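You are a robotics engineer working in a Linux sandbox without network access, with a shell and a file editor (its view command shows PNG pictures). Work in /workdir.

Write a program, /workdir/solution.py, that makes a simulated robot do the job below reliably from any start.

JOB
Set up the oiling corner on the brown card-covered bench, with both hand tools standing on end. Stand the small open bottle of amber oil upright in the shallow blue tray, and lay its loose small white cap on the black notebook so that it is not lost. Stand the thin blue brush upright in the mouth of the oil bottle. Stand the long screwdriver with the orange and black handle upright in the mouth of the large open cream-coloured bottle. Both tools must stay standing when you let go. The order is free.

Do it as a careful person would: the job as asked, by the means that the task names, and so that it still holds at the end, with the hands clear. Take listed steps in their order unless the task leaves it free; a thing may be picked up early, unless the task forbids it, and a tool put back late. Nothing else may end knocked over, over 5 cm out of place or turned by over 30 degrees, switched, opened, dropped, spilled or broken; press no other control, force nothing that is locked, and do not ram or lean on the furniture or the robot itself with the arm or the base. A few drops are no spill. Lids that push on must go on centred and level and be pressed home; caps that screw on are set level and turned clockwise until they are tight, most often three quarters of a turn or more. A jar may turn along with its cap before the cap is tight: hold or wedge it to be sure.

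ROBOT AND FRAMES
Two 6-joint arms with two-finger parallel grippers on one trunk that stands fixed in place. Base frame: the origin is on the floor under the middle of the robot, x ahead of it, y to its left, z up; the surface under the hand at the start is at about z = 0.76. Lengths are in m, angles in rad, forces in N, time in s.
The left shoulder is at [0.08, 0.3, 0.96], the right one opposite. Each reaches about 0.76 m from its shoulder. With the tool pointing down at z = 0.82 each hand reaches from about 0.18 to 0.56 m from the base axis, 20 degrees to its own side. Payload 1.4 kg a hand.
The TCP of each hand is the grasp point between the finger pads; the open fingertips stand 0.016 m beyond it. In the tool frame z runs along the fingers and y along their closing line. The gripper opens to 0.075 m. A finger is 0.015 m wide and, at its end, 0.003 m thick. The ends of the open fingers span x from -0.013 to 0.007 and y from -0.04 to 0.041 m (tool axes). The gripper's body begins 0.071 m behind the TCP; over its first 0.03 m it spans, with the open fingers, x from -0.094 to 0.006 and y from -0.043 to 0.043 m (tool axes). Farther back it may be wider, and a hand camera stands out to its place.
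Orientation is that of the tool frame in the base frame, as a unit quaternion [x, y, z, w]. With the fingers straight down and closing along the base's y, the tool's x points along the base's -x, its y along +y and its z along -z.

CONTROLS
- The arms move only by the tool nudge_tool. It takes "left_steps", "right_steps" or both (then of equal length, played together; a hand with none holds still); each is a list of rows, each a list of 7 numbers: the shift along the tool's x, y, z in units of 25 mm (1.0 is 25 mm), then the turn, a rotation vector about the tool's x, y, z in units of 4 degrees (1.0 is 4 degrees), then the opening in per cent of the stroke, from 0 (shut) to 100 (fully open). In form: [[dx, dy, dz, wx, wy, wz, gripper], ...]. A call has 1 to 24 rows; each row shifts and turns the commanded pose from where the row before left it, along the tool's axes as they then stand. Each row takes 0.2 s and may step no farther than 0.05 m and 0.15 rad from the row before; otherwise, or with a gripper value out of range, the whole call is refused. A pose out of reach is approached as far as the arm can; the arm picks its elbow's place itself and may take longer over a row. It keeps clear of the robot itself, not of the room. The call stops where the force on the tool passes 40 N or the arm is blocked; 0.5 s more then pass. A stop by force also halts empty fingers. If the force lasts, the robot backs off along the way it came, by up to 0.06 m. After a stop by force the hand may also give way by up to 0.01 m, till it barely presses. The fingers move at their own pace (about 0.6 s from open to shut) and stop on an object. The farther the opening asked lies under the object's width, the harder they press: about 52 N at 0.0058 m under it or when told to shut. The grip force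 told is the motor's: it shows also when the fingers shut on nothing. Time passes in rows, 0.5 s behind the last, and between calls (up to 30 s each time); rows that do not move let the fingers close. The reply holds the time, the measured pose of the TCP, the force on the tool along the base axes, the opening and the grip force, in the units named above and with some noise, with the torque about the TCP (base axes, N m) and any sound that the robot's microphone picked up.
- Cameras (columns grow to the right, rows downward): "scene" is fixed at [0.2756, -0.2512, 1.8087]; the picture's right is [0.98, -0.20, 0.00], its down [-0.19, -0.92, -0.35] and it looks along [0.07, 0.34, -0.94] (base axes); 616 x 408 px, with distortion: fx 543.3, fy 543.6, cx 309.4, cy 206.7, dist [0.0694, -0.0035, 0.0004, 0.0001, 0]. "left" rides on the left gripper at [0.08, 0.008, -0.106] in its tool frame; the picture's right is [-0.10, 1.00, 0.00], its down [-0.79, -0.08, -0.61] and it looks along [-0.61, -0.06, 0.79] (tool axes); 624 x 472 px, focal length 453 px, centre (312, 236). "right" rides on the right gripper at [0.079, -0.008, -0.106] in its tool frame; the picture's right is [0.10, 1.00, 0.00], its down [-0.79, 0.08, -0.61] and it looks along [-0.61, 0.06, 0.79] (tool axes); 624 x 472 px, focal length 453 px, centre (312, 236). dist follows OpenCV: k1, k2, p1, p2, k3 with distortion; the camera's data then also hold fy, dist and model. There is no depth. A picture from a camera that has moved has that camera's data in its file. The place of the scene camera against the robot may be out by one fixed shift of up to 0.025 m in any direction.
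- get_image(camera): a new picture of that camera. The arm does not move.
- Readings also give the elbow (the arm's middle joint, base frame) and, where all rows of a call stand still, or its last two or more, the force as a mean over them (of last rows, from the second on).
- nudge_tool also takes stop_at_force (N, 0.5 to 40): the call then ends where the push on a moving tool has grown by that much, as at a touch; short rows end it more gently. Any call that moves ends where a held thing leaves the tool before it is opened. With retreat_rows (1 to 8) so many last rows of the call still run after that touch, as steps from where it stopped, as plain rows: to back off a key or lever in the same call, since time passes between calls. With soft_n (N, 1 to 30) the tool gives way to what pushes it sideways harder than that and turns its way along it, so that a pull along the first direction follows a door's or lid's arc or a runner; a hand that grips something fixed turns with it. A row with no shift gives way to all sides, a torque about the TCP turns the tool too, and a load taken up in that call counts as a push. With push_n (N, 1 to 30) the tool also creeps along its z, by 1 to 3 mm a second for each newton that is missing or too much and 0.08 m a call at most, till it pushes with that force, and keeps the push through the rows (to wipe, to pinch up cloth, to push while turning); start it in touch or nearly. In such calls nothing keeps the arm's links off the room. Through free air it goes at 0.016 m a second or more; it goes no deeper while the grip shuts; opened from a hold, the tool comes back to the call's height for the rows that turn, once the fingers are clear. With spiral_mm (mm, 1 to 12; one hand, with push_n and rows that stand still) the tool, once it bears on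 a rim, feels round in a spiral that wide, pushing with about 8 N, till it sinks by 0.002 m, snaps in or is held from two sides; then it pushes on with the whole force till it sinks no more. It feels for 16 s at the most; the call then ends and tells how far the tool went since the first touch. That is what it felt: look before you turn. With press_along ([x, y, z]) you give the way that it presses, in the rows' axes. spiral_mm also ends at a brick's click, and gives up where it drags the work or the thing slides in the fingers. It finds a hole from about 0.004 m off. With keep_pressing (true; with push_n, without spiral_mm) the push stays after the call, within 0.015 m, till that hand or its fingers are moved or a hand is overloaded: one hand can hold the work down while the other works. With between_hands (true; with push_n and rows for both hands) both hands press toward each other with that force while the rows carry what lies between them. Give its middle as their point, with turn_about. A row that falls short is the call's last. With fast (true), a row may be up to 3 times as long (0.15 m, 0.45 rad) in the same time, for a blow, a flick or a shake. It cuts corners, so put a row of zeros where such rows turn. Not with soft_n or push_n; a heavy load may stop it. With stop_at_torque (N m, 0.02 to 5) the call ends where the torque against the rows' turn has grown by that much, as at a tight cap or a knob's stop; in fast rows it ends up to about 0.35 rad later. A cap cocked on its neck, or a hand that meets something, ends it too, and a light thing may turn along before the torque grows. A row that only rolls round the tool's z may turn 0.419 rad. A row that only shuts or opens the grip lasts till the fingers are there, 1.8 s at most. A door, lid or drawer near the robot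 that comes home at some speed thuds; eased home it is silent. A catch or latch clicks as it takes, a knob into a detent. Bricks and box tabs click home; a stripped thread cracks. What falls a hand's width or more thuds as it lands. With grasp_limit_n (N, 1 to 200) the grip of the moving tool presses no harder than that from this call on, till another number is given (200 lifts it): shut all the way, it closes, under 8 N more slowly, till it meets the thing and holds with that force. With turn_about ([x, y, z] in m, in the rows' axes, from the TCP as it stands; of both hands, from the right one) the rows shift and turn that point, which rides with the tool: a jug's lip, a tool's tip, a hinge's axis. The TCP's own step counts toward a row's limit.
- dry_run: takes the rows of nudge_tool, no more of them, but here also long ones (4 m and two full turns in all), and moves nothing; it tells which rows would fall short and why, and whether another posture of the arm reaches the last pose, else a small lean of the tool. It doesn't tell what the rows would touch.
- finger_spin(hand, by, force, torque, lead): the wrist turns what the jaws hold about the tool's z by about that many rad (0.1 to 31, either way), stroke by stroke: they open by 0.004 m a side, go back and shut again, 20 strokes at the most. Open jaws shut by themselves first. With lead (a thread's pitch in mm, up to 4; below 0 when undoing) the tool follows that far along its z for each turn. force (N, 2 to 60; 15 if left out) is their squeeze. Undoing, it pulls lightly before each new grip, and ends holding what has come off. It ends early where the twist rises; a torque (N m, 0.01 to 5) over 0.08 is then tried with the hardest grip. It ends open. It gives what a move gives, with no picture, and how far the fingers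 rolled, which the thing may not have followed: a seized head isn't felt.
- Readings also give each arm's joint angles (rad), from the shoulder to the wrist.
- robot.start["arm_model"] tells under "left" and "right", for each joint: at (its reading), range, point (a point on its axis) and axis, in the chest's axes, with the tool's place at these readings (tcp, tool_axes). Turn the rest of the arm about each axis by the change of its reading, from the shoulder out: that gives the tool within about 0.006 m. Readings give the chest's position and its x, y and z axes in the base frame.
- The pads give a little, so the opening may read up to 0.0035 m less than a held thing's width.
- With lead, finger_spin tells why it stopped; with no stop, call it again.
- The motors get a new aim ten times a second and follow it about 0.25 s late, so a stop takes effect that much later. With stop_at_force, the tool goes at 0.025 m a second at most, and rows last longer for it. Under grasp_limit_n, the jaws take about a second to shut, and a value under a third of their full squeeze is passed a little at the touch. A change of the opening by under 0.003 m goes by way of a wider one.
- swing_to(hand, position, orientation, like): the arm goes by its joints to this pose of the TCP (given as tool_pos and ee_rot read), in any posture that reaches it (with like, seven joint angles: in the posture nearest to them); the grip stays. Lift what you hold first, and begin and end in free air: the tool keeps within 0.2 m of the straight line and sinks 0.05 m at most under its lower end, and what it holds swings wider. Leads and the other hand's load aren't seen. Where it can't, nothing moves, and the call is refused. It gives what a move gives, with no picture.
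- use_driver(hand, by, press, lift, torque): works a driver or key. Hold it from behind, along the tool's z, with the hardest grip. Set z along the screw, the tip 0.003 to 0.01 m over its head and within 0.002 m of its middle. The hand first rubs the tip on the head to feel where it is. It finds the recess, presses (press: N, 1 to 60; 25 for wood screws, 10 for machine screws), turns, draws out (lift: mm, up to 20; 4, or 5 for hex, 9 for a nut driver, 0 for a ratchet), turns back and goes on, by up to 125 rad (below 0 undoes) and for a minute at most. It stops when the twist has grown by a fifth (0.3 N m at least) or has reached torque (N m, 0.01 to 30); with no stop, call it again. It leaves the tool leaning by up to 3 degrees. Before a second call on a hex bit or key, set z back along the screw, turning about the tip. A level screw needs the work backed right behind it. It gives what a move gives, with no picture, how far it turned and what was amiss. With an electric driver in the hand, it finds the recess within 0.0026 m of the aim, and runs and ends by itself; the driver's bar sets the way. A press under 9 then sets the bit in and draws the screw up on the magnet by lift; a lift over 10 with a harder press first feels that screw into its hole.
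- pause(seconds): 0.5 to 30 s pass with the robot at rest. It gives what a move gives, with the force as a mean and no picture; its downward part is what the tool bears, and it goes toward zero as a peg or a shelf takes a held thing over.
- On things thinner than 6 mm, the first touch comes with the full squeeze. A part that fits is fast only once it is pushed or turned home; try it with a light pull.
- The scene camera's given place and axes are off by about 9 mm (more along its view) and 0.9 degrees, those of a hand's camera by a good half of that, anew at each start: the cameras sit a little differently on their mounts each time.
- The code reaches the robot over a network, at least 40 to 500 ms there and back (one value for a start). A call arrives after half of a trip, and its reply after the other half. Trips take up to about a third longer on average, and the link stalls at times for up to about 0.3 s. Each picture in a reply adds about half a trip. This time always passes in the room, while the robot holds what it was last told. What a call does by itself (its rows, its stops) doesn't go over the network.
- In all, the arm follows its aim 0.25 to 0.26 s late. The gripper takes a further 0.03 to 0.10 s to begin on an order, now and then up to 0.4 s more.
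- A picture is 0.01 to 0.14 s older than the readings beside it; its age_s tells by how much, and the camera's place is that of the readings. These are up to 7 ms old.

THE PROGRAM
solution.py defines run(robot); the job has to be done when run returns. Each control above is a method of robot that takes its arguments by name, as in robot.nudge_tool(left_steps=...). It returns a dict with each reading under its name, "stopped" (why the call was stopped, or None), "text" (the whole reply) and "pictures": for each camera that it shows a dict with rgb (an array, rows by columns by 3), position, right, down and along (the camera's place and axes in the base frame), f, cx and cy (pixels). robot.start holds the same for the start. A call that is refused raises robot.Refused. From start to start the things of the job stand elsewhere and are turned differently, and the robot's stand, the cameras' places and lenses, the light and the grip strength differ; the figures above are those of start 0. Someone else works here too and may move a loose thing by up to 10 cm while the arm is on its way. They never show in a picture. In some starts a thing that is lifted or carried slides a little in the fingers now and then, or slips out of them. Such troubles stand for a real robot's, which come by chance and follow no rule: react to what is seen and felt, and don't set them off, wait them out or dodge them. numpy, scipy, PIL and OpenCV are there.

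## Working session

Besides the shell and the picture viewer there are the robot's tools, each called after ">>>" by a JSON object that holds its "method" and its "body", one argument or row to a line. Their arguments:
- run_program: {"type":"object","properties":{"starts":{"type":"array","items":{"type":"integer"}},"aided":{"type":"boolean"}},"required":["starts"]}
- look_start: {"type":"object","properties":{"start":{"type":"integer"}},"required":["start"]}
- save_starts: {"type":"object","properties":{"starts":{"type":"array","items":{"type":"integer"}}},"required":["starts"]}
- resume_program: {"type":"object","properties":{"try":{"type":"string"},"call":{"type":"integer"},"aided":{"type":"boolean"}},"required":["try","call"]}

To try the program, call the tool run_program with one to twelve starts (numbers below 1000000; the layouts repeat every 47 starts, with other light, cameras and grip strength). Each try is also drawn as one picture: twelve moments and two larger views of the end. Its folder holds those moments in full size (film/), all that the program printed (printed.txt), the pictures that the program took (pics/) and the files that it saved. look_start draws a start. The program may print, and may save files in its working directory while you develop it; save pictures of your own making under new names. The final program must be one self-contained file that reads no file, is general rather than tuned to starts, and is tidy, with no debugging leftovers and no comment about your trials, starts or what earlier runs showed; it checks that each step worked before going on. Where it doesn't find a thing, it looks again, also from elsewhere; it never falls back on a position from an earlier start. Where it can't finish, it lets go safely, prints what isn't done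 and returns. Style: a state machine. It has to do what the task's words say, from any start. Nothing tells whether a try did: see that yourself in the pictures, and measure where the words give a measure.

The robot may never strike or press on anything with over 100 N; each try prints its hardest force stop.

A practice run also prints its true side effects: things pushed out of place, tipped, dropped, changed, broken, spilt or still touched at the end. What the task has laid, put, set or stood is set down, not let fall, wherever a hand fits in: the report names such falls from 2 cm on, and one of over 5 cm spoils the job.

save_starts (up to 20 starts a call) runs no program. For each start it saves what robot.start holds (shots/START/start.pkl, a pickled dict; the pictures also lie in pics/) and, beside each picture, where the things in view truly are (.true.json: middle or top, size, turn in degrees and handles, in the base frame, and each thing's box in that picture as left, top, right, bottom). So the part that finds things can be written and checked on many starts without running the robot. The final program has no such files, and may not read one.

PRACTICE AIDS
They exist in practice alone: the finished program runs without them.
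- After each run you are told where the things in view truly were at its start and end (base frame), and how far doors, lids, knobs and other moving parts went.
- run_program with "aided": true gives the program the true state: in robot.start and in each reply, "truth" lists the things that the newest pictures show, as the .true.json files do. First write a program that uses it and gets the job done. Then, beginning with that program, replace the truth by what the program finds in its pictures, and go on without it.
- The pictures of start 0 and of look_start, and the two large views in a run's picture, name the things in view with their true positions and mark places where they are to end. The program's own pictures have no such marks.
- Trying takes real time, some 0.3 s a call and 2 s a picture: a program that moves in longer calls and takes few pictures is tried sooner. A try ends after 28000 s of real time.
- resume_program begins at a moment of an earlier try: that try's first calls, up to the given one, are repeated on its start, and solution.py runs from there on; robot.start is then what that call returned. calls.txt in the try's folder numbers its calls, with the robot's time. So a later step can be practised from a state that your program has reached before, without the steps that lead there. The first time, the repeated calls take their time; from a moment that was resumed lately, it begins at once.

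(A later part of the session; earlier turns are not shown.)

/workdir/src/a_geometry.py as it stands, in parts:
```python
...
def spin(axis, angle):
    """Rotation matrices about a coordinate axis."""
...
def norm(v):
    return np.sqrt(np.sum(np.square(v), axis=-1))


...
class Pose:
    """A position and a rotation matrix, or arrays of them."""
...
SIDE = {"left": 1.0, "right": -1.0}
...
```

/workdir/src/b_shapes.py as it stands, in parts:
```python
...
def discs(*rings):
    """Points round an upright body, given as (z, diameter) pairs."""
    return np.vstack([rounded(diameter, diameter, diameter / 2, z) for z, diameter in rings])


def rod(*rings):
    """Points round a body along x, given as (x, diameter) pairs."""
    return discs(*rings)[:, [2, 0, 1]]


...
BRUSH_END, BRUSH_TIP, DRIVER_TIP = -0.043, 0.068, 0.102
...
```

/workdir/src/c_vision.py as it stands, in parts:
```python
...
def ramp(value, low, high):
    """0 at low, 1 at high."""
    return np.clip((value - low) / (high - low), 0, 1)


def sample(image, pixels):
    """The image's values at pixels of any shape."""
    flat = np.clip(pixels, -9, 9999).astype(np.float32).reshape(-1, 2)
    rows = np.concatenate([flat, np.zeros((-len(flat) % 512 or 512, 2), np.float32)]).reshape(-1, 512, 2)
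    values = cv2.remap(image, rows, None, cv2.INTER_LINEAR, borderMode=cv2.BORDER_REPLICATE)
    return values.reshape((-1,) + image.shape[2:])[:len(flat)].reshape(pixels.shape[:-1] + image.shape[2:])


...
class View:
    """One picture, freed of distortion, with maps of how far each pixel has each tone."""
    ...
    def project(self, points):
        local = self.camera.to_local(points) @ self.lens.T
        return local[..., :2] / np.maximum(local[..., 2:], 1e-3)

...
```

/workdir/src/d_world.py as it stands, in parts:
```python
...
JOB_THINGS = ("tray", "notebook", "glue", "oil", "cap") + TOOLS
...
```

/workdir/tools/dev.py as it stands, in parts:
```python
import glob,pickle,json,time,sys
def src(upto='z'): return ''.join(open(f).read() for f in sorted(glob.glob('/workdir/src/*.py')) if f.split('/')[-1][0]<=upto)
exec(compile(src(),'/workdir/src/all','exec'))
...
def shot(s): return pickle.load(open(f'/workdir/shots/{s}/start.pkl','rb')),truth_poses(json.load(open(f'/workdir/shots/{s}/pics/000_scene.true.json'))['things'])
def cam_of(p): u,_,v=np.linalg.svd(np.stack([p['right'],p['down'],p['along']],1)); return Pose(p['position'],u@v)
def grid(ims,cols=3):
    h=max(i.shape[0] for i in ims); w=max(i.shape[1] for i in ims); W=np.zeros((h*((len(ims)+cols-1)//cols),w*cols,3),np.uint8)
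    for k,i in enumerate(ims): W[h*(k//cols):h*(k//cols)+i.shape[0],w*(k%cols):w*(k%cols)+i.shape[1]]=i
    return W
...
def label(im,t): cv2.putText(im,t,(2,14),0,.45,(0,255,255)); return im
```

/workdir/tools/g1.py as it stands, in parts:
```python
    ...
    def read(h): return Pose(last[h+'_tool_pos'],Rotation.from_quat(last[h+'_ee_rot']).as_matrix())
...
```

View /workdir/viz/a.png

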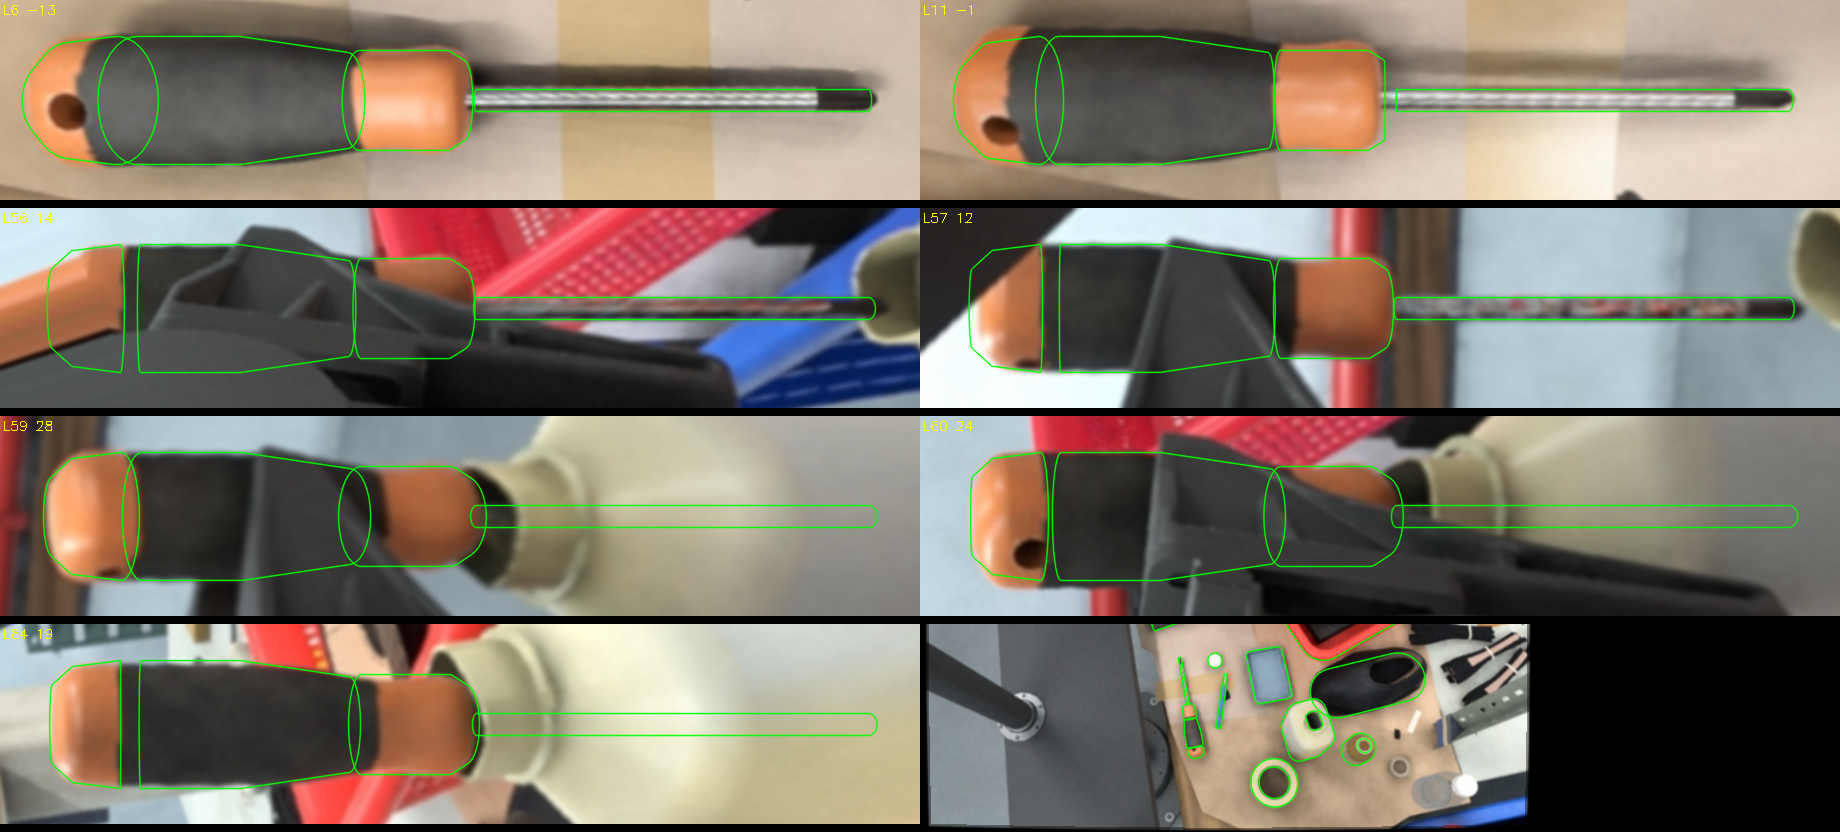

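```bash
cd /workdir; export OMP_NUM_THREADS=1 OPENBLAS_NUM_THREADS=1
cat > tools/ed.py <<'E'
def ed(f,*pairs):
    import glob
    p=glob.glob('/workdir/src/'+f+'_*.py')[0] if len(f)==1 else f; s=open(p).read()
    for a,b in zip(pairs[::2],pairs[1::2]):
        assert s.count(a)==1,(s.count(a),a); s=s.replace(a,b)
    open(p,'w').write(s)
E
cd tools; python - <<'E'
from ed import ed
ed('a',"-1.535, -1.535, -2.059]","-1.535, -1.42, -2.059]","1.535, 1.535, 2.059]","1.535, 1.42, 2.059]")
ed('b','''        (discs((0.014, 0.027), (0.012, 0.028), (0, 0.028)), "white", 36, 0.0025),
''','''        (discs((0.014, 0.027)), "white", 36, 0.0025),
''','''        (rod((-0.025, 0.025), (-0.003, 0.025), (0.001, 0.02)), "orange", 28, 0.003),
        (rod((-0.102, 0.02), (-0.097, 0.029), (-0.085, 0.032)), "orange", 20, 0.003),
        (rod((-0.08, 0.032), (-0.055, 0.032), (-0.028, 0.024)), "black", 28, 0.003),
        (rod((0.004, 0.0055), (0.102, 0.0055)), "other", 32, 0.0025)],
        0.5, period''','''        (rod((-0.016, 0.014), (-0.006, 0.014)), "all orange", 12, 0.003),
        (rod((-0.097, 0.016), (-0.093, 0.018)), "all orange", 8, 0.003),
        (rod((-0.075, 0.016), (-0.035, 0.014)), "all black", 12, 0.003),
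        (rod((-0.1015, 0.014), (-0.099, 0.023), (-0.094, 0.029), (-0.085, 0.0325), (-0.06, 0.0325), (-0.008, 0.0255),
             (-0.003, 0.023), (0, 0.017)), "handle", 60, 0.003),
        (rod((0.004, 0.0055), (DRIVER_TIP, 0.0055)), "other", 32, 0.0025)],
        0.6, period''',"0.068, 0.102","0.068, 0.103",
'for z in (0.016, 0.0145)]','for z in (0.0145, 0.013)]','(0.178, 0.033)), "brighter"','(0.178, 0.033)), "other"')
ed('c','''            red=ramp(a, -0.4, -0.8))
''','''            red=ramp(a, -0.4, -0.8))
        self.tones["handle"] = np.minimum(self.tones["orange"] + ramp(light, -0.4, -0.8) * ramp(a, -0.15, 0), 1)
''')
ed('g',"Pose([0.22, 0.5 * SIDE[hand], 1.03], spin(2, 0.9 * SIDE[hand]) @ spin(1, np.pi))","Pose([0.24, 0.52 * SIDE[hand], 1.04], spin(2, 0.9 * SIDE[hand]) @ spin(1, 2.75))")
E
cat t_scene.py; python t_ekf2.py 3,14,36,8 0.005 1 2>&1 | grep tra > /tmp/o1.txt & python t_scene.py tray,basket,notebook,glue,oil,cap,screwdriver,brush,tape,shoe,water 1 sc > /tmp/o2.txt 2>&1; wait; cat /tmp/o1.txt /tmp/o2.txt | cut -c1-220
```

```text
exec(open('/workdir/tools/dev.py').read())
names=sys.argv[1].split(','); tm={n:0 for n in names}; R={n:[] for n in names}; bad=[]
for s in range(0,39,int(sys.argv[2])):
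    d,T=shot(s); p=d['pictures']['scene']; v=View(p,cam_of(p))
    for h in SIDE:
        C,r=arm_balls(h,backward(h,Pose(d[h+'_tool_pos'],Rotation.from_quat(d[h+'_ee_rot']).as_matrix())),hand_balls(.075))
        for c,rr in zip(C,r): v.cover(c+discs((0,2*rr+.02)))
    v.judge_tones(None); off=v.search(KINDS['tray'],T['tray'],.06,.1)[1].p-T['tray'].p
    def outside(X):
        ok=np.ones(len(X),bool)
        for m in('basket','notebook','tray'):
            if m!=n: ok&=(abs(T[m].shifted(off).to_local(X)[:,:2])>np.array(KINDS[m].blocks[0][:2])/2).any(1)
        return ok
    for n in names:
        t=time.time(); k=KINDS[n]; sc,P=v.search(k,Pose([.5,0,BENCH+k.rest]),(.33,.42),np.pi,allowed=outside); tm[n]+=time.time()-t
        e=P.p-T[n].p-off; ok=norm(e[:2])<(.04 if n in('basket','shoe','water') else .022)
        dy=abs((P.step_to(T[n])[5]+k.period/2)%k.period-k.period/2) if k.period else 0
        s2=v.search(k,Pose([.5,0,BENCH+k.rest]),(.33,.42),np.pi,allowed=lambda X:outside(X)&(norm((X-T[n].p-off)[:,:2])>max(.04,k.radius*.8)))[0] if s%3==0 else np.nan
        R[n].append((sc,ok,s2,dy,s))
        if not ok or dy>.4: bad.append(label(crop(v,{n:P},n,200,.12),'%d %s %.2f found'%(s,n,sc))); bad.append(label(crop(v,{n:T[n].shifted(off)},n,200,.12),'true %.2f'%v.search(k,T[n].shifted(off),.015,.1)[0]))
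for n in names:
    r=np.array(R[n],float); ok=r[:,1]>0
    print('%-12s %.2fs ok %d'%(n,tm[n]/len(r),ok.sum()),'scores',np.percentile(r[ok,0],[0,10,50,100]),'false',np.nanpercentile(r[:,2],[50,100]),'wrong',[(int(r[i,4]),round(float(r[i,0]),2)) for i in np.where(~ok)[0]],'yaw bad',r[ok&(r[:,3]>.4),4])
if bad: cv2.imwrite('/workdir/viz/%s.png'%sys.argv[3],grid(bad[:40],8))
Traceback (most recent call last):
  File "/workdir/tools/t_scene.py", line 15, in <module>
    t=time.time(); k=KINDS[n]; sc,P=v.search(k,Pose([.5,0,BENCH+k.rest]),(.33,.42),np.pi,allowed=outside); tm[n]+=time.time()-t
                                    ~~~~~~~~^^^^^^^^^^^^^^^^^^^^^^^^^^^^^^^^^^^^^^^^^^^^^^^^^^^^^^^^^^^^^
  File "/workdir/src/all", line 394, in search
KeyError: 'other'
```

```bash
cd /workdir/tools; export OMP_NUM_THREADS=1 OPENBLAS_NUM_THREADS=1; python - <<'E'
from ed import ed
ed('b','''        (discs((0.192, 0.033), (0.178, 0.033)), "other", 24, 0.003),
        (discs((0.192, 0.022)), "all white", 16, 0.003)],''','''        (discs((0.192, 0.024)), "all white", 20, 0.003),
        (discs((0.192, 0.033), (0.178, 0.033)), "other", 24, 0.003)],''')
E
python t_ekf2.py 3,14,36,8 0.005 1 2>&1 | grep tra > /tmp/o1.txt & python t_scene.py tray,cap,screwdriver,water 1 sc > /tmp/o2.txt 2>&1; wait; cat /tmp/o1.txt /tmp/o2.txt | cut -c1-220
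```

```text
3 tra[-1  0 -1] not[-1  3  0] glu[0 0 1] oil[ 0 -1  0] cap[ 0  1 -1] scr[-1  3 -2] bru[0 0 1] tap[-1 -1  0] slack [0.2 0.8 1.6 1.6 1.5 0.5 0.  0.3 0.8 0.9 0.5 1.6 1.4 0.6]
14 tra[ 0  0 -1] not[-1  1  0] glu[0 0 1] oil[0 0 1] cap[0 0 0] scr[ 0 -1 -4] bru[0 0 0] tap[0 0 0] slack [0.2 0.3 0.4 2.2 1.4 1.  1.1 0.6 0.2 0.8 1.  1.  0.4 0.8 1.7 1.3]
36 tra[-1  0 -1] not[-1  2  0] glu[0 0 1] oil[0 0 0] cap[0 0 0] scr[ 0 -2 -3] bru[-1 -1  0] tap[0 0 0] slack [0.1 0.3 0.6 1.2 1.1 0.8 1.1 1.2 1.2 0.3 0.7 0.9 1.8 0.4 1.3 1.5 0. ]
8 tra[ 0  0 -1] not[-2  1  0] glu[0 0 1] oil[0 0 0] cap[0 0 0] scr[-1 -2 -2] bru[ 0 -1  0] tap[ 0 -1  1] slack [0.2 0.5 1.  1.3 0.4 1.  0.6 1.7 1.9 0.2 0.7 1.2 1.  1.7 1.  1.7 1.2]
tray         0.43s ok 39 scores [0.883 0.896 0.941 0.987] false [0.381 0.549] wrong [] yaw bad []
cap          0.02s ok 39 scores [0.605 0.68  0.869 0.985] false [0.605 0.839] wrong [] yaw bad []
screwdriver  0.40s ok 38 scores [0.696 0.759 0.82  0.951] false [0.605 0.688] wrong [(3, 0.69)] yaw bad []
water        0.02s ok 33 scores [0.954 0.993 1.    1.   ] false [0.968 1.   ] wrong [(0, 0.97), (4, 1.0), (9, 1.0), (15, 0.99), (17, 0.99), (23, 0.7)] yaw bad []
```

```bash
cd /workdir/tools; export OMP_NUM_THREADS=1 OPENBLAS_NUM_THREADS=1; python - <<'E'
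from ed import ed
ed('b','''        (discs((0.014, 0.027)), "white", 36, 0.0025),
''','''        (discs((0.014, 0.027), (0.012, 0.028), (0, 0.028)), "white", 28, 0.0025),
        (discs((0.014, 0.027)), "white", 18, 0.0025),
''')
E
python t_scene.py cap,screwdriver,water 1 sc
```

```text
cap          0.02s ok 39 scores [0.703 0.757 0.892 0.979] false [0.56  0.716] wrong [] yaw bad []
screwdriver  0.41s ok 38 scores [0.696 0.759 0.82  0.951] false [0.605 0.688] wrong [(3, 0.69)] yaw bad []
water        0.02s ok 33 scores [0.954 0.993 1.    1.   ] false [0.968 1.   ] wrong [(0, 0.97), (4, 1.0), (9, 1.0), (15, 0.99), (17, 0.99), (23, 0.7)] yaw bad []
```

View /workdir/viz/sc.png

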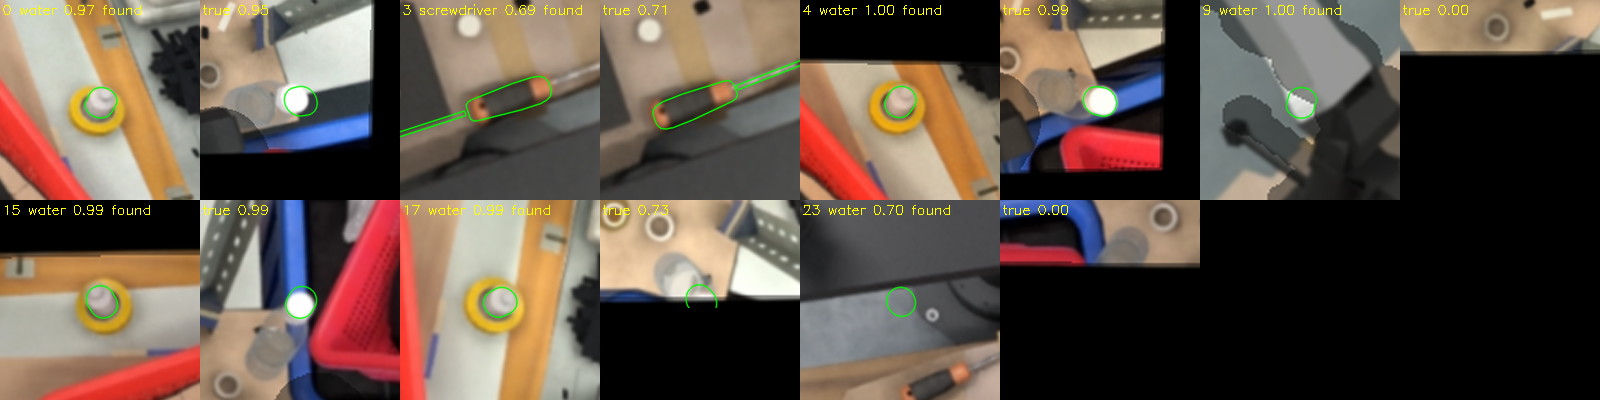

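```bash
cd /workdir/tools; export OMP_NUM_THREADS=1 OPENBLAS_NUM_THREADS=1
cat > /tmp/a.py <<'E'
exec(open('/workdir/tools/dev.py').read())
o=[];cams=[]
for s in range(39):
    d,T=shot(s); o.append(np.r_[(T['oil'].p-T['tray'].p)[:2],(T['glue'].p-T['tray'].p)[:2],norm(T['oil'].p-T['water'].p),min(T[n].p[1] for n in JOB_THINGS)-T['tray'].p[1]]); cams.append(np.array(d['pictures']['scene']['position'])-T['tray'].p*[1,1,0])
o=np.array(o); print(o.min(0),o.max(0)); print(o[np.argsort(o[:,4])[:6]]); cams=np.array(cams); 
pick=[]
for s in range(39):
    d,T=shot(s); p=d['pictures']['scene']; v=View(p,cam_of(p)); u=v.project(T['tray'].p+np.array([[.2,-.5,.05],[.4,-.4,.05]]))
    if (sample(v.open,u)>.5).all(): pick.append(s)
print(pick,cams[pick])
a=cams[pick]; D=norm(a[:,None]-a[None]); i,j=np.unravel_index(D.argmax(),D.shape); ims=[]
for s in(pick[i],pick[j]):
  for z in(.76,.85,.95):
    d,T=shot(s); p=d['pictures']['scene']; v=View(p,cam_of(p)); Y,X=np.meshgrid(np.arange(.0,-.7,-.0016),np.arange(.5,-.2,-.0016))
    im=np.clip(sample(v.image,v.project(np.stack([X+T['tray'].p[0],Y+T['tray'].p[1],0*X+z],-1))),0,255).astype(np.uint8)[...,::-1].copy()
    for k in range(8): cv2.line(im,(int(k*62.5),0),(int(k*62.5),999),(0,255,0)); cv2.line(im,(0,int(k*62.5)),(999,int(k*62.5)),(0,255,0))
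    ims.append(label(im,'%d z%.2f top x=.5, left y=0'%(s,z)))
cv2.imwrite('/workdir/viz/a.png',grid(ims,3))
E
python /tmp/a.py
```

```text
[ 0.084 -0.28  -0.011 -0.241  0.105 -0.28 ] [ 0.184 -0.141  0.103 -0.106  0.178 -0.141]
[[ 0.137 -0.28   0.087 -0.187  0.105 -0.28 ]
 [ 0.144 -0.24   0.038 -0.134  0.107 -0.24 ]
 [ 0.145 -0.235  0.06  -0.198  0.108 -0.235]
 [ 0.126 -0.26   0.038 -0.134  0.118 -0.26 ]
 [ 0.137 -0.228  0.007 -0.113  0.119 -0.228]
 [ 0.137 -0.226  0.038 -0.134  0.119 -0.226]]
[3, 7, 10, 11, 12, 13, 15, 16, 18, 19, 21, 22, 25, 26, 29, 30, 33, 35, 38] [[-0.211  0.135  1.877]
 [-0.176 -0.068  1.862]
 [-0.116  0.286  1.827]
 [-0.295  0.136  1.861]
 [-0.435  0.083  1.815]
 [-0.295  0.16   1.793]
 [-0.195 -0.014  1.892]
 [-0.418  0.035  1.792]
 [-0.099  0.194  1.858]
 [-0.25   0.08   1.823]
 [-0.187  0.271  1.82 ]
 [-0.004  0.087  1.898]
 [-0.204  0.115  1.811]
 [ 0.034  0.372  1.815]
 [-0.315  0.106  1.822]
 [-0.325  0.027  1.824]
 [-0.393 -0.12   1.821]
 [-0.176  0.216  1.856]
 [-0.215  0.06   1.859]]
```

View /workdir/viz/a.png

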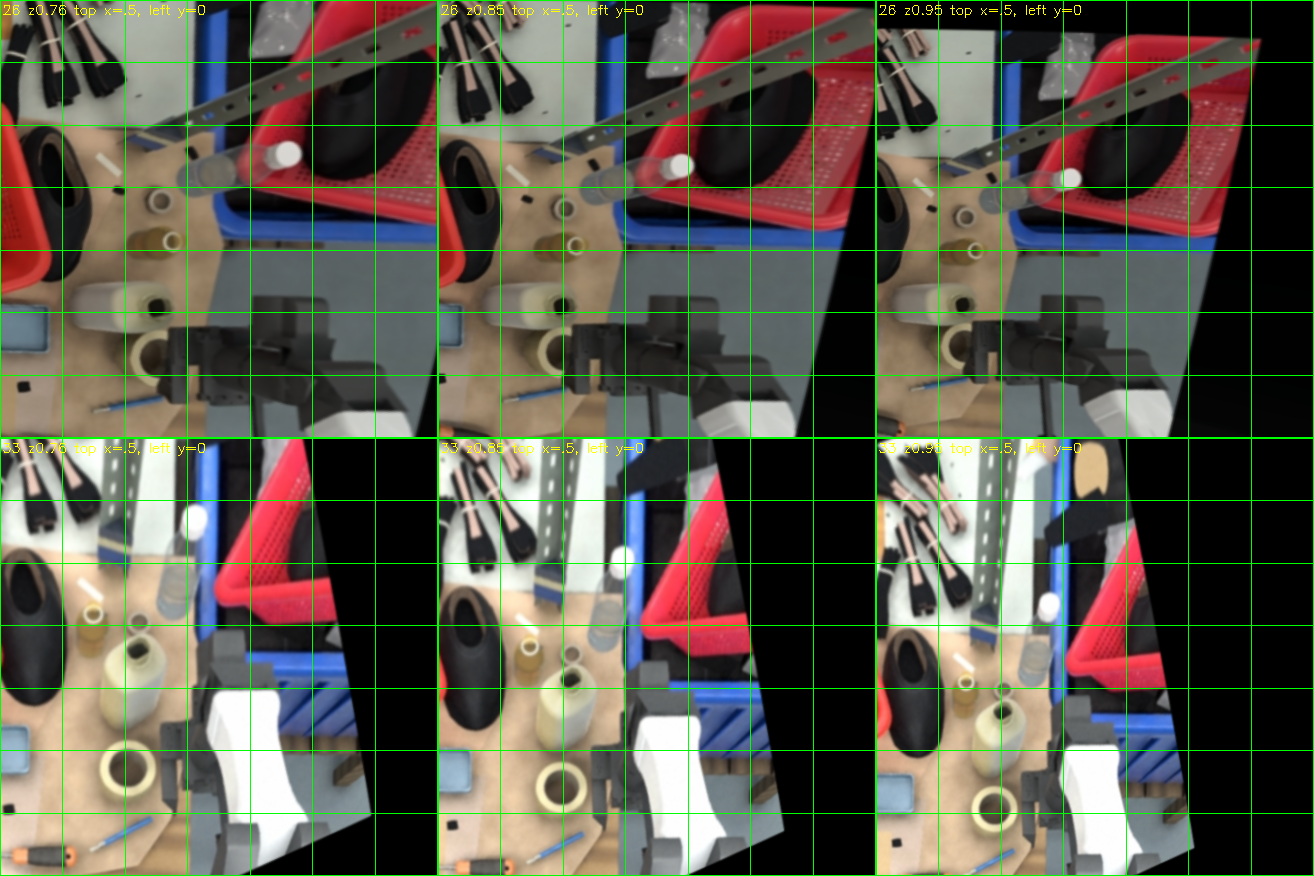

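```bash
cd /workdir && wc -l src/*.py && ls tools && ls
```

```text
  140 src/a_geometry.py
  123 src/b_shapes.py
  172 src/c_vision.py
  360 src/d_world.py
  283 src/e_planning.py
   86 src/f_motion.py
  350 src/g_job.py
 1514 total
build.sh
calib0.py
dev.py
e1.py
e2.py
e3.py
e4.py
e5.py
e6.py
e7.py
ed.py
edge.py
expbase.py
expcol.py
feas.py
fing.py
fitmodel.py
g1.py
ident.py
kin.py
layouts.py
lg.py
m1.py
m2.py
m3.py
m4.py
mont.py
ov.py
t_ekf.py
t_ekf2.py
t_fr.py
t_plan.py
t_plan2.py
t_scene.py
tail.py
trk.py
vk.py
__pycache__
pics
runs
shots
solution.py
src
start0
tools
viz
```

```bash
cd /workdir && cat src/a_geometry.py src/b_shapes.py
```

```text
import collections
import copy

import cv2
import numpy as np
from scipy.spatial.transform import Rotation

UP = np.array([0.0, 0.0, 1.0])
BENCH = 0.761


# ---------------------------------------------------------------- geometry

def spin(axis, angle):
    """Rotation matrices about a coordinate axis."""
    angle = np.asarray(angle, float)
    i, j = (axis + 1) % 3, (axis + 2) % 3
    m = np.zeros(angle.shape + (3, 3))
    m[..., axis, axis] = 1
    m[..., i, i] = m[..., j, j] = np.cos(angle)
    m[..., j, i] = np.sin(angle)
    m[..., i, j] = -np.sin(angle)
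    return m


def norm(v):
    return np.sqrt(np.sum(np.square(v), axis=-1))


def unit(v):
    return v / np.maximum(norm(v), 1e-12)[..., None]


class Pose:
    """A position and a rotation matrix, or arrays of them."""

    def __init__(self, p=(0.0, 0.0, 0.0), r=np.eye(3)):
        self.p, self.r = np.asarray(p, float), np.asarray(r, float)

    def __matmul__(self, other):
        return Pose(self.p + (self.r @ other.p[..., None])[..., 0], self.r @ other.r)

    def __getitem__(self, index):
        return Pose(self.p[index], self.r[index])

    def inverse(self):
        back = np.swapaxes(self.r, -1, -2)
        return Pose(-(back @ self.p[..., None])[..., 0], back)

    def to_world(self, points):
        return points @ np.swapaxes(self.r, -1, -2) + self.p[..., None, :]

    def to_local(self, points):
        return (points - self.p[..., None, :]) @ self.r

    def shifted(self, shift):
        return Pose(self.p + shift, self.r)

    def moved(self, step):
        """Shifted by step[:3] and turned about its origin by step[3:], in base axes."""
        return Pose(self.p + step[:3], Rotation.from_rotvec(step[3:]).as_matrix() @ self.r)

    def step_to(self, other):
        return np.r_[other.p - self.p, Rotation.from_matrix(other.r @ self.r.T).as_rotvec()]


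# -------------------------------------------------------------- kinematics

SIDE = {"left": 1.0, "right": -1.0}
UPPER_ARM, FOREARM, FOREARM_BEND, WRIST, HAND, CRANK = 0.264, 0.2523, 0.2402, 0.0735, 0.1667, 0.044
JOINT_LOW = np.array([-1.6, -0.5, FOREARM_BEND + 0.25, -1.535, -1.42, -2.059])
JOINT_HIGH = np.array([1.6, 2.059, 3.054, 1.535, 1.42, 2.059])
STROKE = 0.075


def arm_foot(hand):
    return np.array([0.06, 0.3 * SIDE[hand], 0.96])


def forward(hand, q):
    """The TCP's pose and the arm's shoulder, elbow and wrist frames at joint angles q."""
    yaw = spin(2, q[..., 0])
    shoulder = arm_foot(hand) + 0.02 * yaw[..., 0]
    elbow = shoulder + UPPER_ARM * (yaw @ spin(1, q[..., 1]))[..., 2]
    wrist = elbow + FOREARM * (yaw @ spin(1, q[..., 1] + q[..., 2] - FOREARM_BEND))[..., 2]
    pitch = yaw @ spin(1, q[..., 1:4].sum(-1))
    r = pitch @ spin(0, q[..., 4]) @ spin(2, q[..., 5])
    tcp = wrist + WRIST * pitch[..., 2] + HAND * r[..., 2] + CRANK * r[..., 0]
    return Pose(tcp, r), shoulder, elbow, Pose(wrist, pitch)


def backward(hand, tcp):
    """Joint angles for TCP poses; those out of reach come out beyond the joint limits."""
    d = tcp.p - HAND * tcp.r[..., 2] - CRANK * tcp.r[..., 0] - arm_foot(hand)
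    yaw = np.arctan2(d[..., 1], d[..., 0])
    m = spin(2, -yaw) @ tcp.r
    pitch = np.arctan2(m[..., 0, 2], m[..., 2, 2]) % (2 * np.pi)
    out = np.hypot(d[..., 0], d[..., 1]) - 0.02 - WRIST * np.sin(pitch)
    high = d[..., 2] - WRIST * np.cos(pitch)
    cosine = (out ** 2 + high ** 2 - UPPER_ARM ** 2 - FOREARM ** 2) / (2 * UPPER_ARM * FOREARM)
    bend = np.arccos(np.clip(cosine, -1, 1))
    lean = np.arctan2(out, high) - np.arctan2(FOREARM * np.sin(bend), UPPER_ARM + FOREARM * np.cos(bend))
    return np.stack([yaw, lean, bend + FOREARM_BEND, pitch - lean - bend - FOREARM_BEND,
                     np.arcsin(np.clip(-m[..., 1, 2], -1, 1)), np.arctan2(m[..., 1, 0], m[..., 1, 1])], -1)


def joint_room(q):
    """About how far the joints are from their limits, and from bringing the wrist over the arm's foot."""
    out = (0.02 + UPPER_ARM * np.sin(q[..., 1]) + FOREARM * np.sin(q[..., 1] + q[..., 2] - FOREARM_BEND)
           + WRIST * np.sin(q[..., 1:4].sum(-1)))
    return np.minimum(np.minimum(q - JOINT_LOW, JOINT_HIGH - q).min(-1), 4 * (out - 0.13))


# Balls that cover a finger (x, z, radius, how far the middle lies outside the gap) and the gripper's body.
FINGER_BALLS = np.array([[0.002, 0.010, 0.004, 0.001], [0.002, -0.003, 0.005, 0.002], [-0.011, -0.001, 0.004, 0.002],
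                         [0.000, -0.018, 0.007, 0.003], [-0.022, -0.014, 0.005, 0.003], [-0.002, -0.034, 0.009, 0.006],
                         [-0.036, -0.028, 0.007, 0.005], [-0.007, -0.054, 0.014, 0.011], [-0.032, -0.052, 0.014, 0.010],
                         [-0.056, -0.050, 0.012, 0.010], [-0.083, -0.066, 0.014, 0.012]])
BODY_BALLS = np.array([[x, y, -0.084, 0.017] for x in (-0.008, -0.044, -0.08) for y in (-0.028, 0, 0.028)]
                      + [[-0.044, 0, z, 0.033] for z in (-0.115, -0.145, -0.175)]
                      + [[x, 0, -0.121, 0.008] for x in (0.0, 0.02, 0.04, 0.06)] + [[0.088, 0, -0.121, 0.016]])
TIP_BALLS, ALL_FINGER_BALLS = 6, 2 * len(FINGER_BALLS)
NO_BALLS = np.zeros((0, 4))


def hand_balls(width):
    """Rows of x, y, z, radius in the tool frame; the first TIP_BALLS are the finger ends."""
    fingers = [[x, side * (width / 2 + out), z, radius] for x, z, radius, out in FINGER_BALLS for side in (-1, 1)]
    return np.vstack([fingers, BODY_BALLS])


def arm_balls(hand, q, tool_balls):
    """Middles and radii of the balls that cover the tool and the arm."""
    tcp, shoulder, elbow, wrist = forward(hand, q)
    joint = wrist.to_world(np.array([[-0.065, 0, WRIST], [-0.04, 0, WRIST / 2], [0, 0, 0]]))
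    links = [elbow + (wrist.p - elbow) * t for t in (0, 0.25, 0.5, 0.75)]
    links += [shoulder + (elbow - shoulder) * t for t in (0.4, 0.7)]
    middles = np.concatenate([tcp.to_world(tool_balls[:, :3]), joint, np.stack(links, -2)], -2)
    return middles, np.r_[tool_balls[:, 3], 0.04, 0.04, 0.045, 0.055, 0.05, 0.045, 0.04, 0.045, 0.045]


# ------------------------------------------------------------------ things

def rounded(length, width, corner, z):
    """Points round a level rectangle with rounded corners."""
    angle = (np.arange(4)[:, None] + np.linspace(0, 1, 9)).ravel() * np.pi / 2
    middles = np.repeat([[1, 1], [-1, 1], [-1, -1], [1, -1]], 9, 0) * [length / 2 - corner, width / 2 - corner]
    return np.c_[middles + corner * np.c_[np.cos(angle), np.sin(angle)], np.full(36, z)]


def discs(*rings):
    """Points round an upright body, given as (z, diameter) pairs."""
    return np.vstack([rounded(diameter, diameter, diameter / 2, z) for z, diameter in rings])


def rod(*rings):
    """Points round a body along x, given as (x, diameter) pairs."""
    return discs(*rings)[:, [2, 0, 1]]


def slab(*sections):
    """Corners of a body, given as (z, x from, x to, y from, y to) sections."""
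    return np.array([[x, y, z] for z, x0, x1, y0, y1 in sections for x in (x0, x1) for y in (y0, y1)])


class Kind:
    """How a thing looks and how much room it takes, in its own frame.

    outlines: (points, tone, samples, grain). The points' convex hull shows as a patch of that tone, with details
        as fine as grain. Tone "all ..." has no edge there, "other" is any edge, "line" a thin bright line.
    sure: the score from which a match counts.    rough: how far the outlines may be from the real ones.
    period: the turn after which it looks the same, 0 if it is round.
    hollow: how far from the origin the first outline's tone may lie.
    blocks: (length, width, corner, top) of upright prisms.    balls: rows of x, y, z, radius.
    rest: the origin's height above what it lies on.    front: outlines count only above this z.
    """

    def __init__(self, label, outlines, sure, rough=0.0004, period=0.0, hollow=0.0, blocks=(), balls=NO_BALLS,
                 rest=0.0, front=-1.0):
        self.label, self.outlines, self.sure, self.rough = label, outlines, sure, rough
        self.period, self.hollow, self.rest, self.front = period, hollow, rest, front
        self.blocks, self.balls = blocks, np.array(balls)
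        self.points = np.vstack([outline[0] for outline in outlines])
        self.middle = (self.points.min(0) + self.points.max(0)) / 2
        self.radius = norm(self.points[:, :2]).max()
        self.grain = min(outline[3] for outline in outlines)


TRAY_FLOOR, NOTEBOOK_TOP, OIL_MOUTH, GLUE_MOUTH = 0.004, 0.013, 0.097, 0.171
BRUSH_END, BRUSH_TIP, DRIVER_TIP = -0.043, 0.068, 0.103

KINDS = {
    "tray": Kind("blue tray", [
        (np.vstack([rounded(0.11, 0.075, 0.0088, z) for z in (0.0145, 0.013)] + [rounded(0.104, 0.068, 0.004, 0)]),
         "slate", 60, 0.004)],
        0.6, period=np.pi, hollow=0.03, blocks=[(0.11, 0.075, 0.008, 0.016)]),
    "basket": Kind("basket", [(rounded(0.36, 0.28, 0.045, 0.104), "red", 48, 0.009)],
                   0.45, 0.004, np.pi, 0.14, [(0.36, 0.28, 0.04, 0.107)]),
    "notebook": Kind("notebook", [
        (np.vstack([rounded(0.153, 0.21, 0.002, z) for z in (0, 0.013)]), "black", 56, 0.007),
        (rounded(0.115, 0.17, 0.002, 0.013), "all black", 16, 0.007)],
        0.68, 0.0015, np.pi, 0.02, [(0.155, 0.21, 0.002, NOTEBOOK_TOP)]),
    "glue": Kind("cream bottle", [
        (rounded(0.031, 0.024, 0.009, GLUE_MOUTH), "darker", 32, 0.002),
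        (np.vstack([rounded(0.088, 0.07, 0.02, z) for z in (0.006, 0.128)] + [discs((0.152, 0.036))]),
         "other", 40, 0.003),
        (rounded(0.07, 0.055, 0.02, 0.138), "all cream", 20, 0.003)],
        0.7, period=np.pi,
        blocks=[(0.088, 0.07, 0.02, 0.138), (0.062, 0.054, 0.025, 0.148), (0.039, 0.039, 0.0195, GLUE_MOUTH)],
        balls=[[x, 0, z, 0.041] for x in (-0.009, 0.009) for z in (0.036, 0.07, 0.105)] + [[0, 0, 0.15, 0.022]]),
    "oil": Kind("oil bottle", [
        (discs((0.05, 0.038)), "all amber", 20, 0.002),
        (discs((0.083, 0.025)), "line", 32, 0.002),
        (discs((0, 0.046), (0.004, 0.052), (0.062, 0.052), (0.082, 0.028)), "amber", 36, 0.003)],
        0.4, hollow=0.015, blocks=[(0.052, 0.052, 0.026, 0.07), (0.028, 0.028, 0.014, OIL_MOUTH)],
        balls=[[0, 0, 0.024, 0.029], [0, 0, 0.05, 0.029], [0, 0, 0.082, 0.016]]),
    "cap": Kind("white cap", [
        (discs((0.014, 0.027), (0.012, 0.028), (0, 0.028)), "white", 28, 0.0025),
        (discs((0.014, 0.027)), "white", 18, 0.0025),
        (discs((0.014, 0.014)), "all white", 10, 0.0025)],
        0.65, blocks=[(0.028, 0.028, 0.014, 0.014)], balls=[[0, 0, 0.007, 0.014]]),
    "screwdriver": Kind("screwdriver", [
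        (rod((-0.016, 0.014), (-0.006, 0.014)), "all orange", 12, 0.003),
        (rod((-0.097, 0.016), (-0.093, 0.018)), "all orange", 8, 0.003),
        (rod((-0.075, 0.016), (-0.035, 0.014)), "all black", 12, 0.003),
        (rod((-0.1015, 0.014), (-0.099, 0.023), (-0.094, 0.029), (-0.085, 0.0325), (-0.06, 0.0325), (-0.008, 0.0255),
             (-0.003, 0.023), (0, 0.017)), "handle", 60, 0.003),
        (rod((0.004, 0.0055), (DRIVER_TIP, 0.0055)), "other", 32, 0.0025)],
        0.6, period=2 * np.pi, hollow=0.014, rest=0.0135,
        balls=[[x, 0, 0, 0.017] for x in np.linspace(-0.086, -0.012, 6)]
        + [[x, 0, 0, 0.005] for x in np.linspace(0.012, 0.098, 8)]),
    "brush": Kind("blue brush", [
        (rod((BRUSH_END, 0.009), (0.043, 0.009)), "blue", 64, 0.0025),
        (rod((0.047, 0.006), (BRUSH_TIP, 0.005)), "other", 16, 0.002),
        (rod((0.049, 0.001), (0.062, 0.001)), "all grey", 8, 0.002)],
        0.55, period=2 * np.pi, rest=0.0045, balls=[[x, 0, 0, 0.0055] for x in np.linspace(-0.039, 0.064, 10)]),
    "tape": Kind("tape roll", [
        (discs((0.044, 0.086)), "cream", 24, 0.004), (discs((0.044, 0.056)), "darker", 24, 0.004),
        (discs((0.044, 0.072)), "all cream", 12, 0.004)],
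        0.55, 0.001, hollow=0.036, blocks=[(0.086, 0.086, 0.043, 0.044)]),
    "shoe": Kind("shoe", [
        (rounded(0.235, 0.1, 0.05, 0.025), "black", 48, 0.01),
        (rounded(0.18, 0.05, 0.025, 0.04), "all black", 16, 0.01)],
        0.55, 0.008, np.pi, 0.02, [(0.24, 0.105, 0.05, 0.07)]),
    "water": Kind("water bottle", [
        (discs((0.192, 0.024)), "all white", 20, 0.003),
        (discs((0.192, 0.033), (0.178, 0.033)), "other", 24, 0.003)],
        0.85, 0.002, blocks=[(0.066, 0.066, 0.033, 0.17), (0.04, 0.04, 0.02, 0.192)]),
}
BRUSH_END_ONLY = Kind("blue brush", [(rod((BRUSH_END, 0.009), (BRUSH_END + 0.03, 0.009)), "blue", 32, 0.0025)],
                      0.5, 0.0008, balls=KINDS["brush"].balls)
FINGER_END = [(0.016, -0.004, 0.0072, 0.0, 0.0028), (-0.012, -0.0296, 0.0072, 0.0007, 0.0079)]
FINGERS = Kind("open fingers", [((slab(*FINGER_END) + [0, STROKE / 2, 0]) * [1, side, 1], "darker", 60, 0.001)
                                for side in (-1, 1)], 0.8, 0.0002, front=-0.006)


def gripper_hulls(width):
    """Convex bodies, in the tool frame, that hide part of the hand's own picture."""
    finger = slab((0.018, -0.006, 0.009, -0.001, 0.004), (-0.012, -0.033, 0.009, -0.001, 0.01),
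                  (-0.065, -0.09, 0.009, 0.002, 0.03))
    return [(finger + [0, width / 2, 0]) * [1, side, 1] for side in (-1, 1)] + [
        slab((-0.066, -0.09, 0.009, -0.05, 0.05), (-0.08, -0.09, 0.009, -0.05, 0.05))]
```

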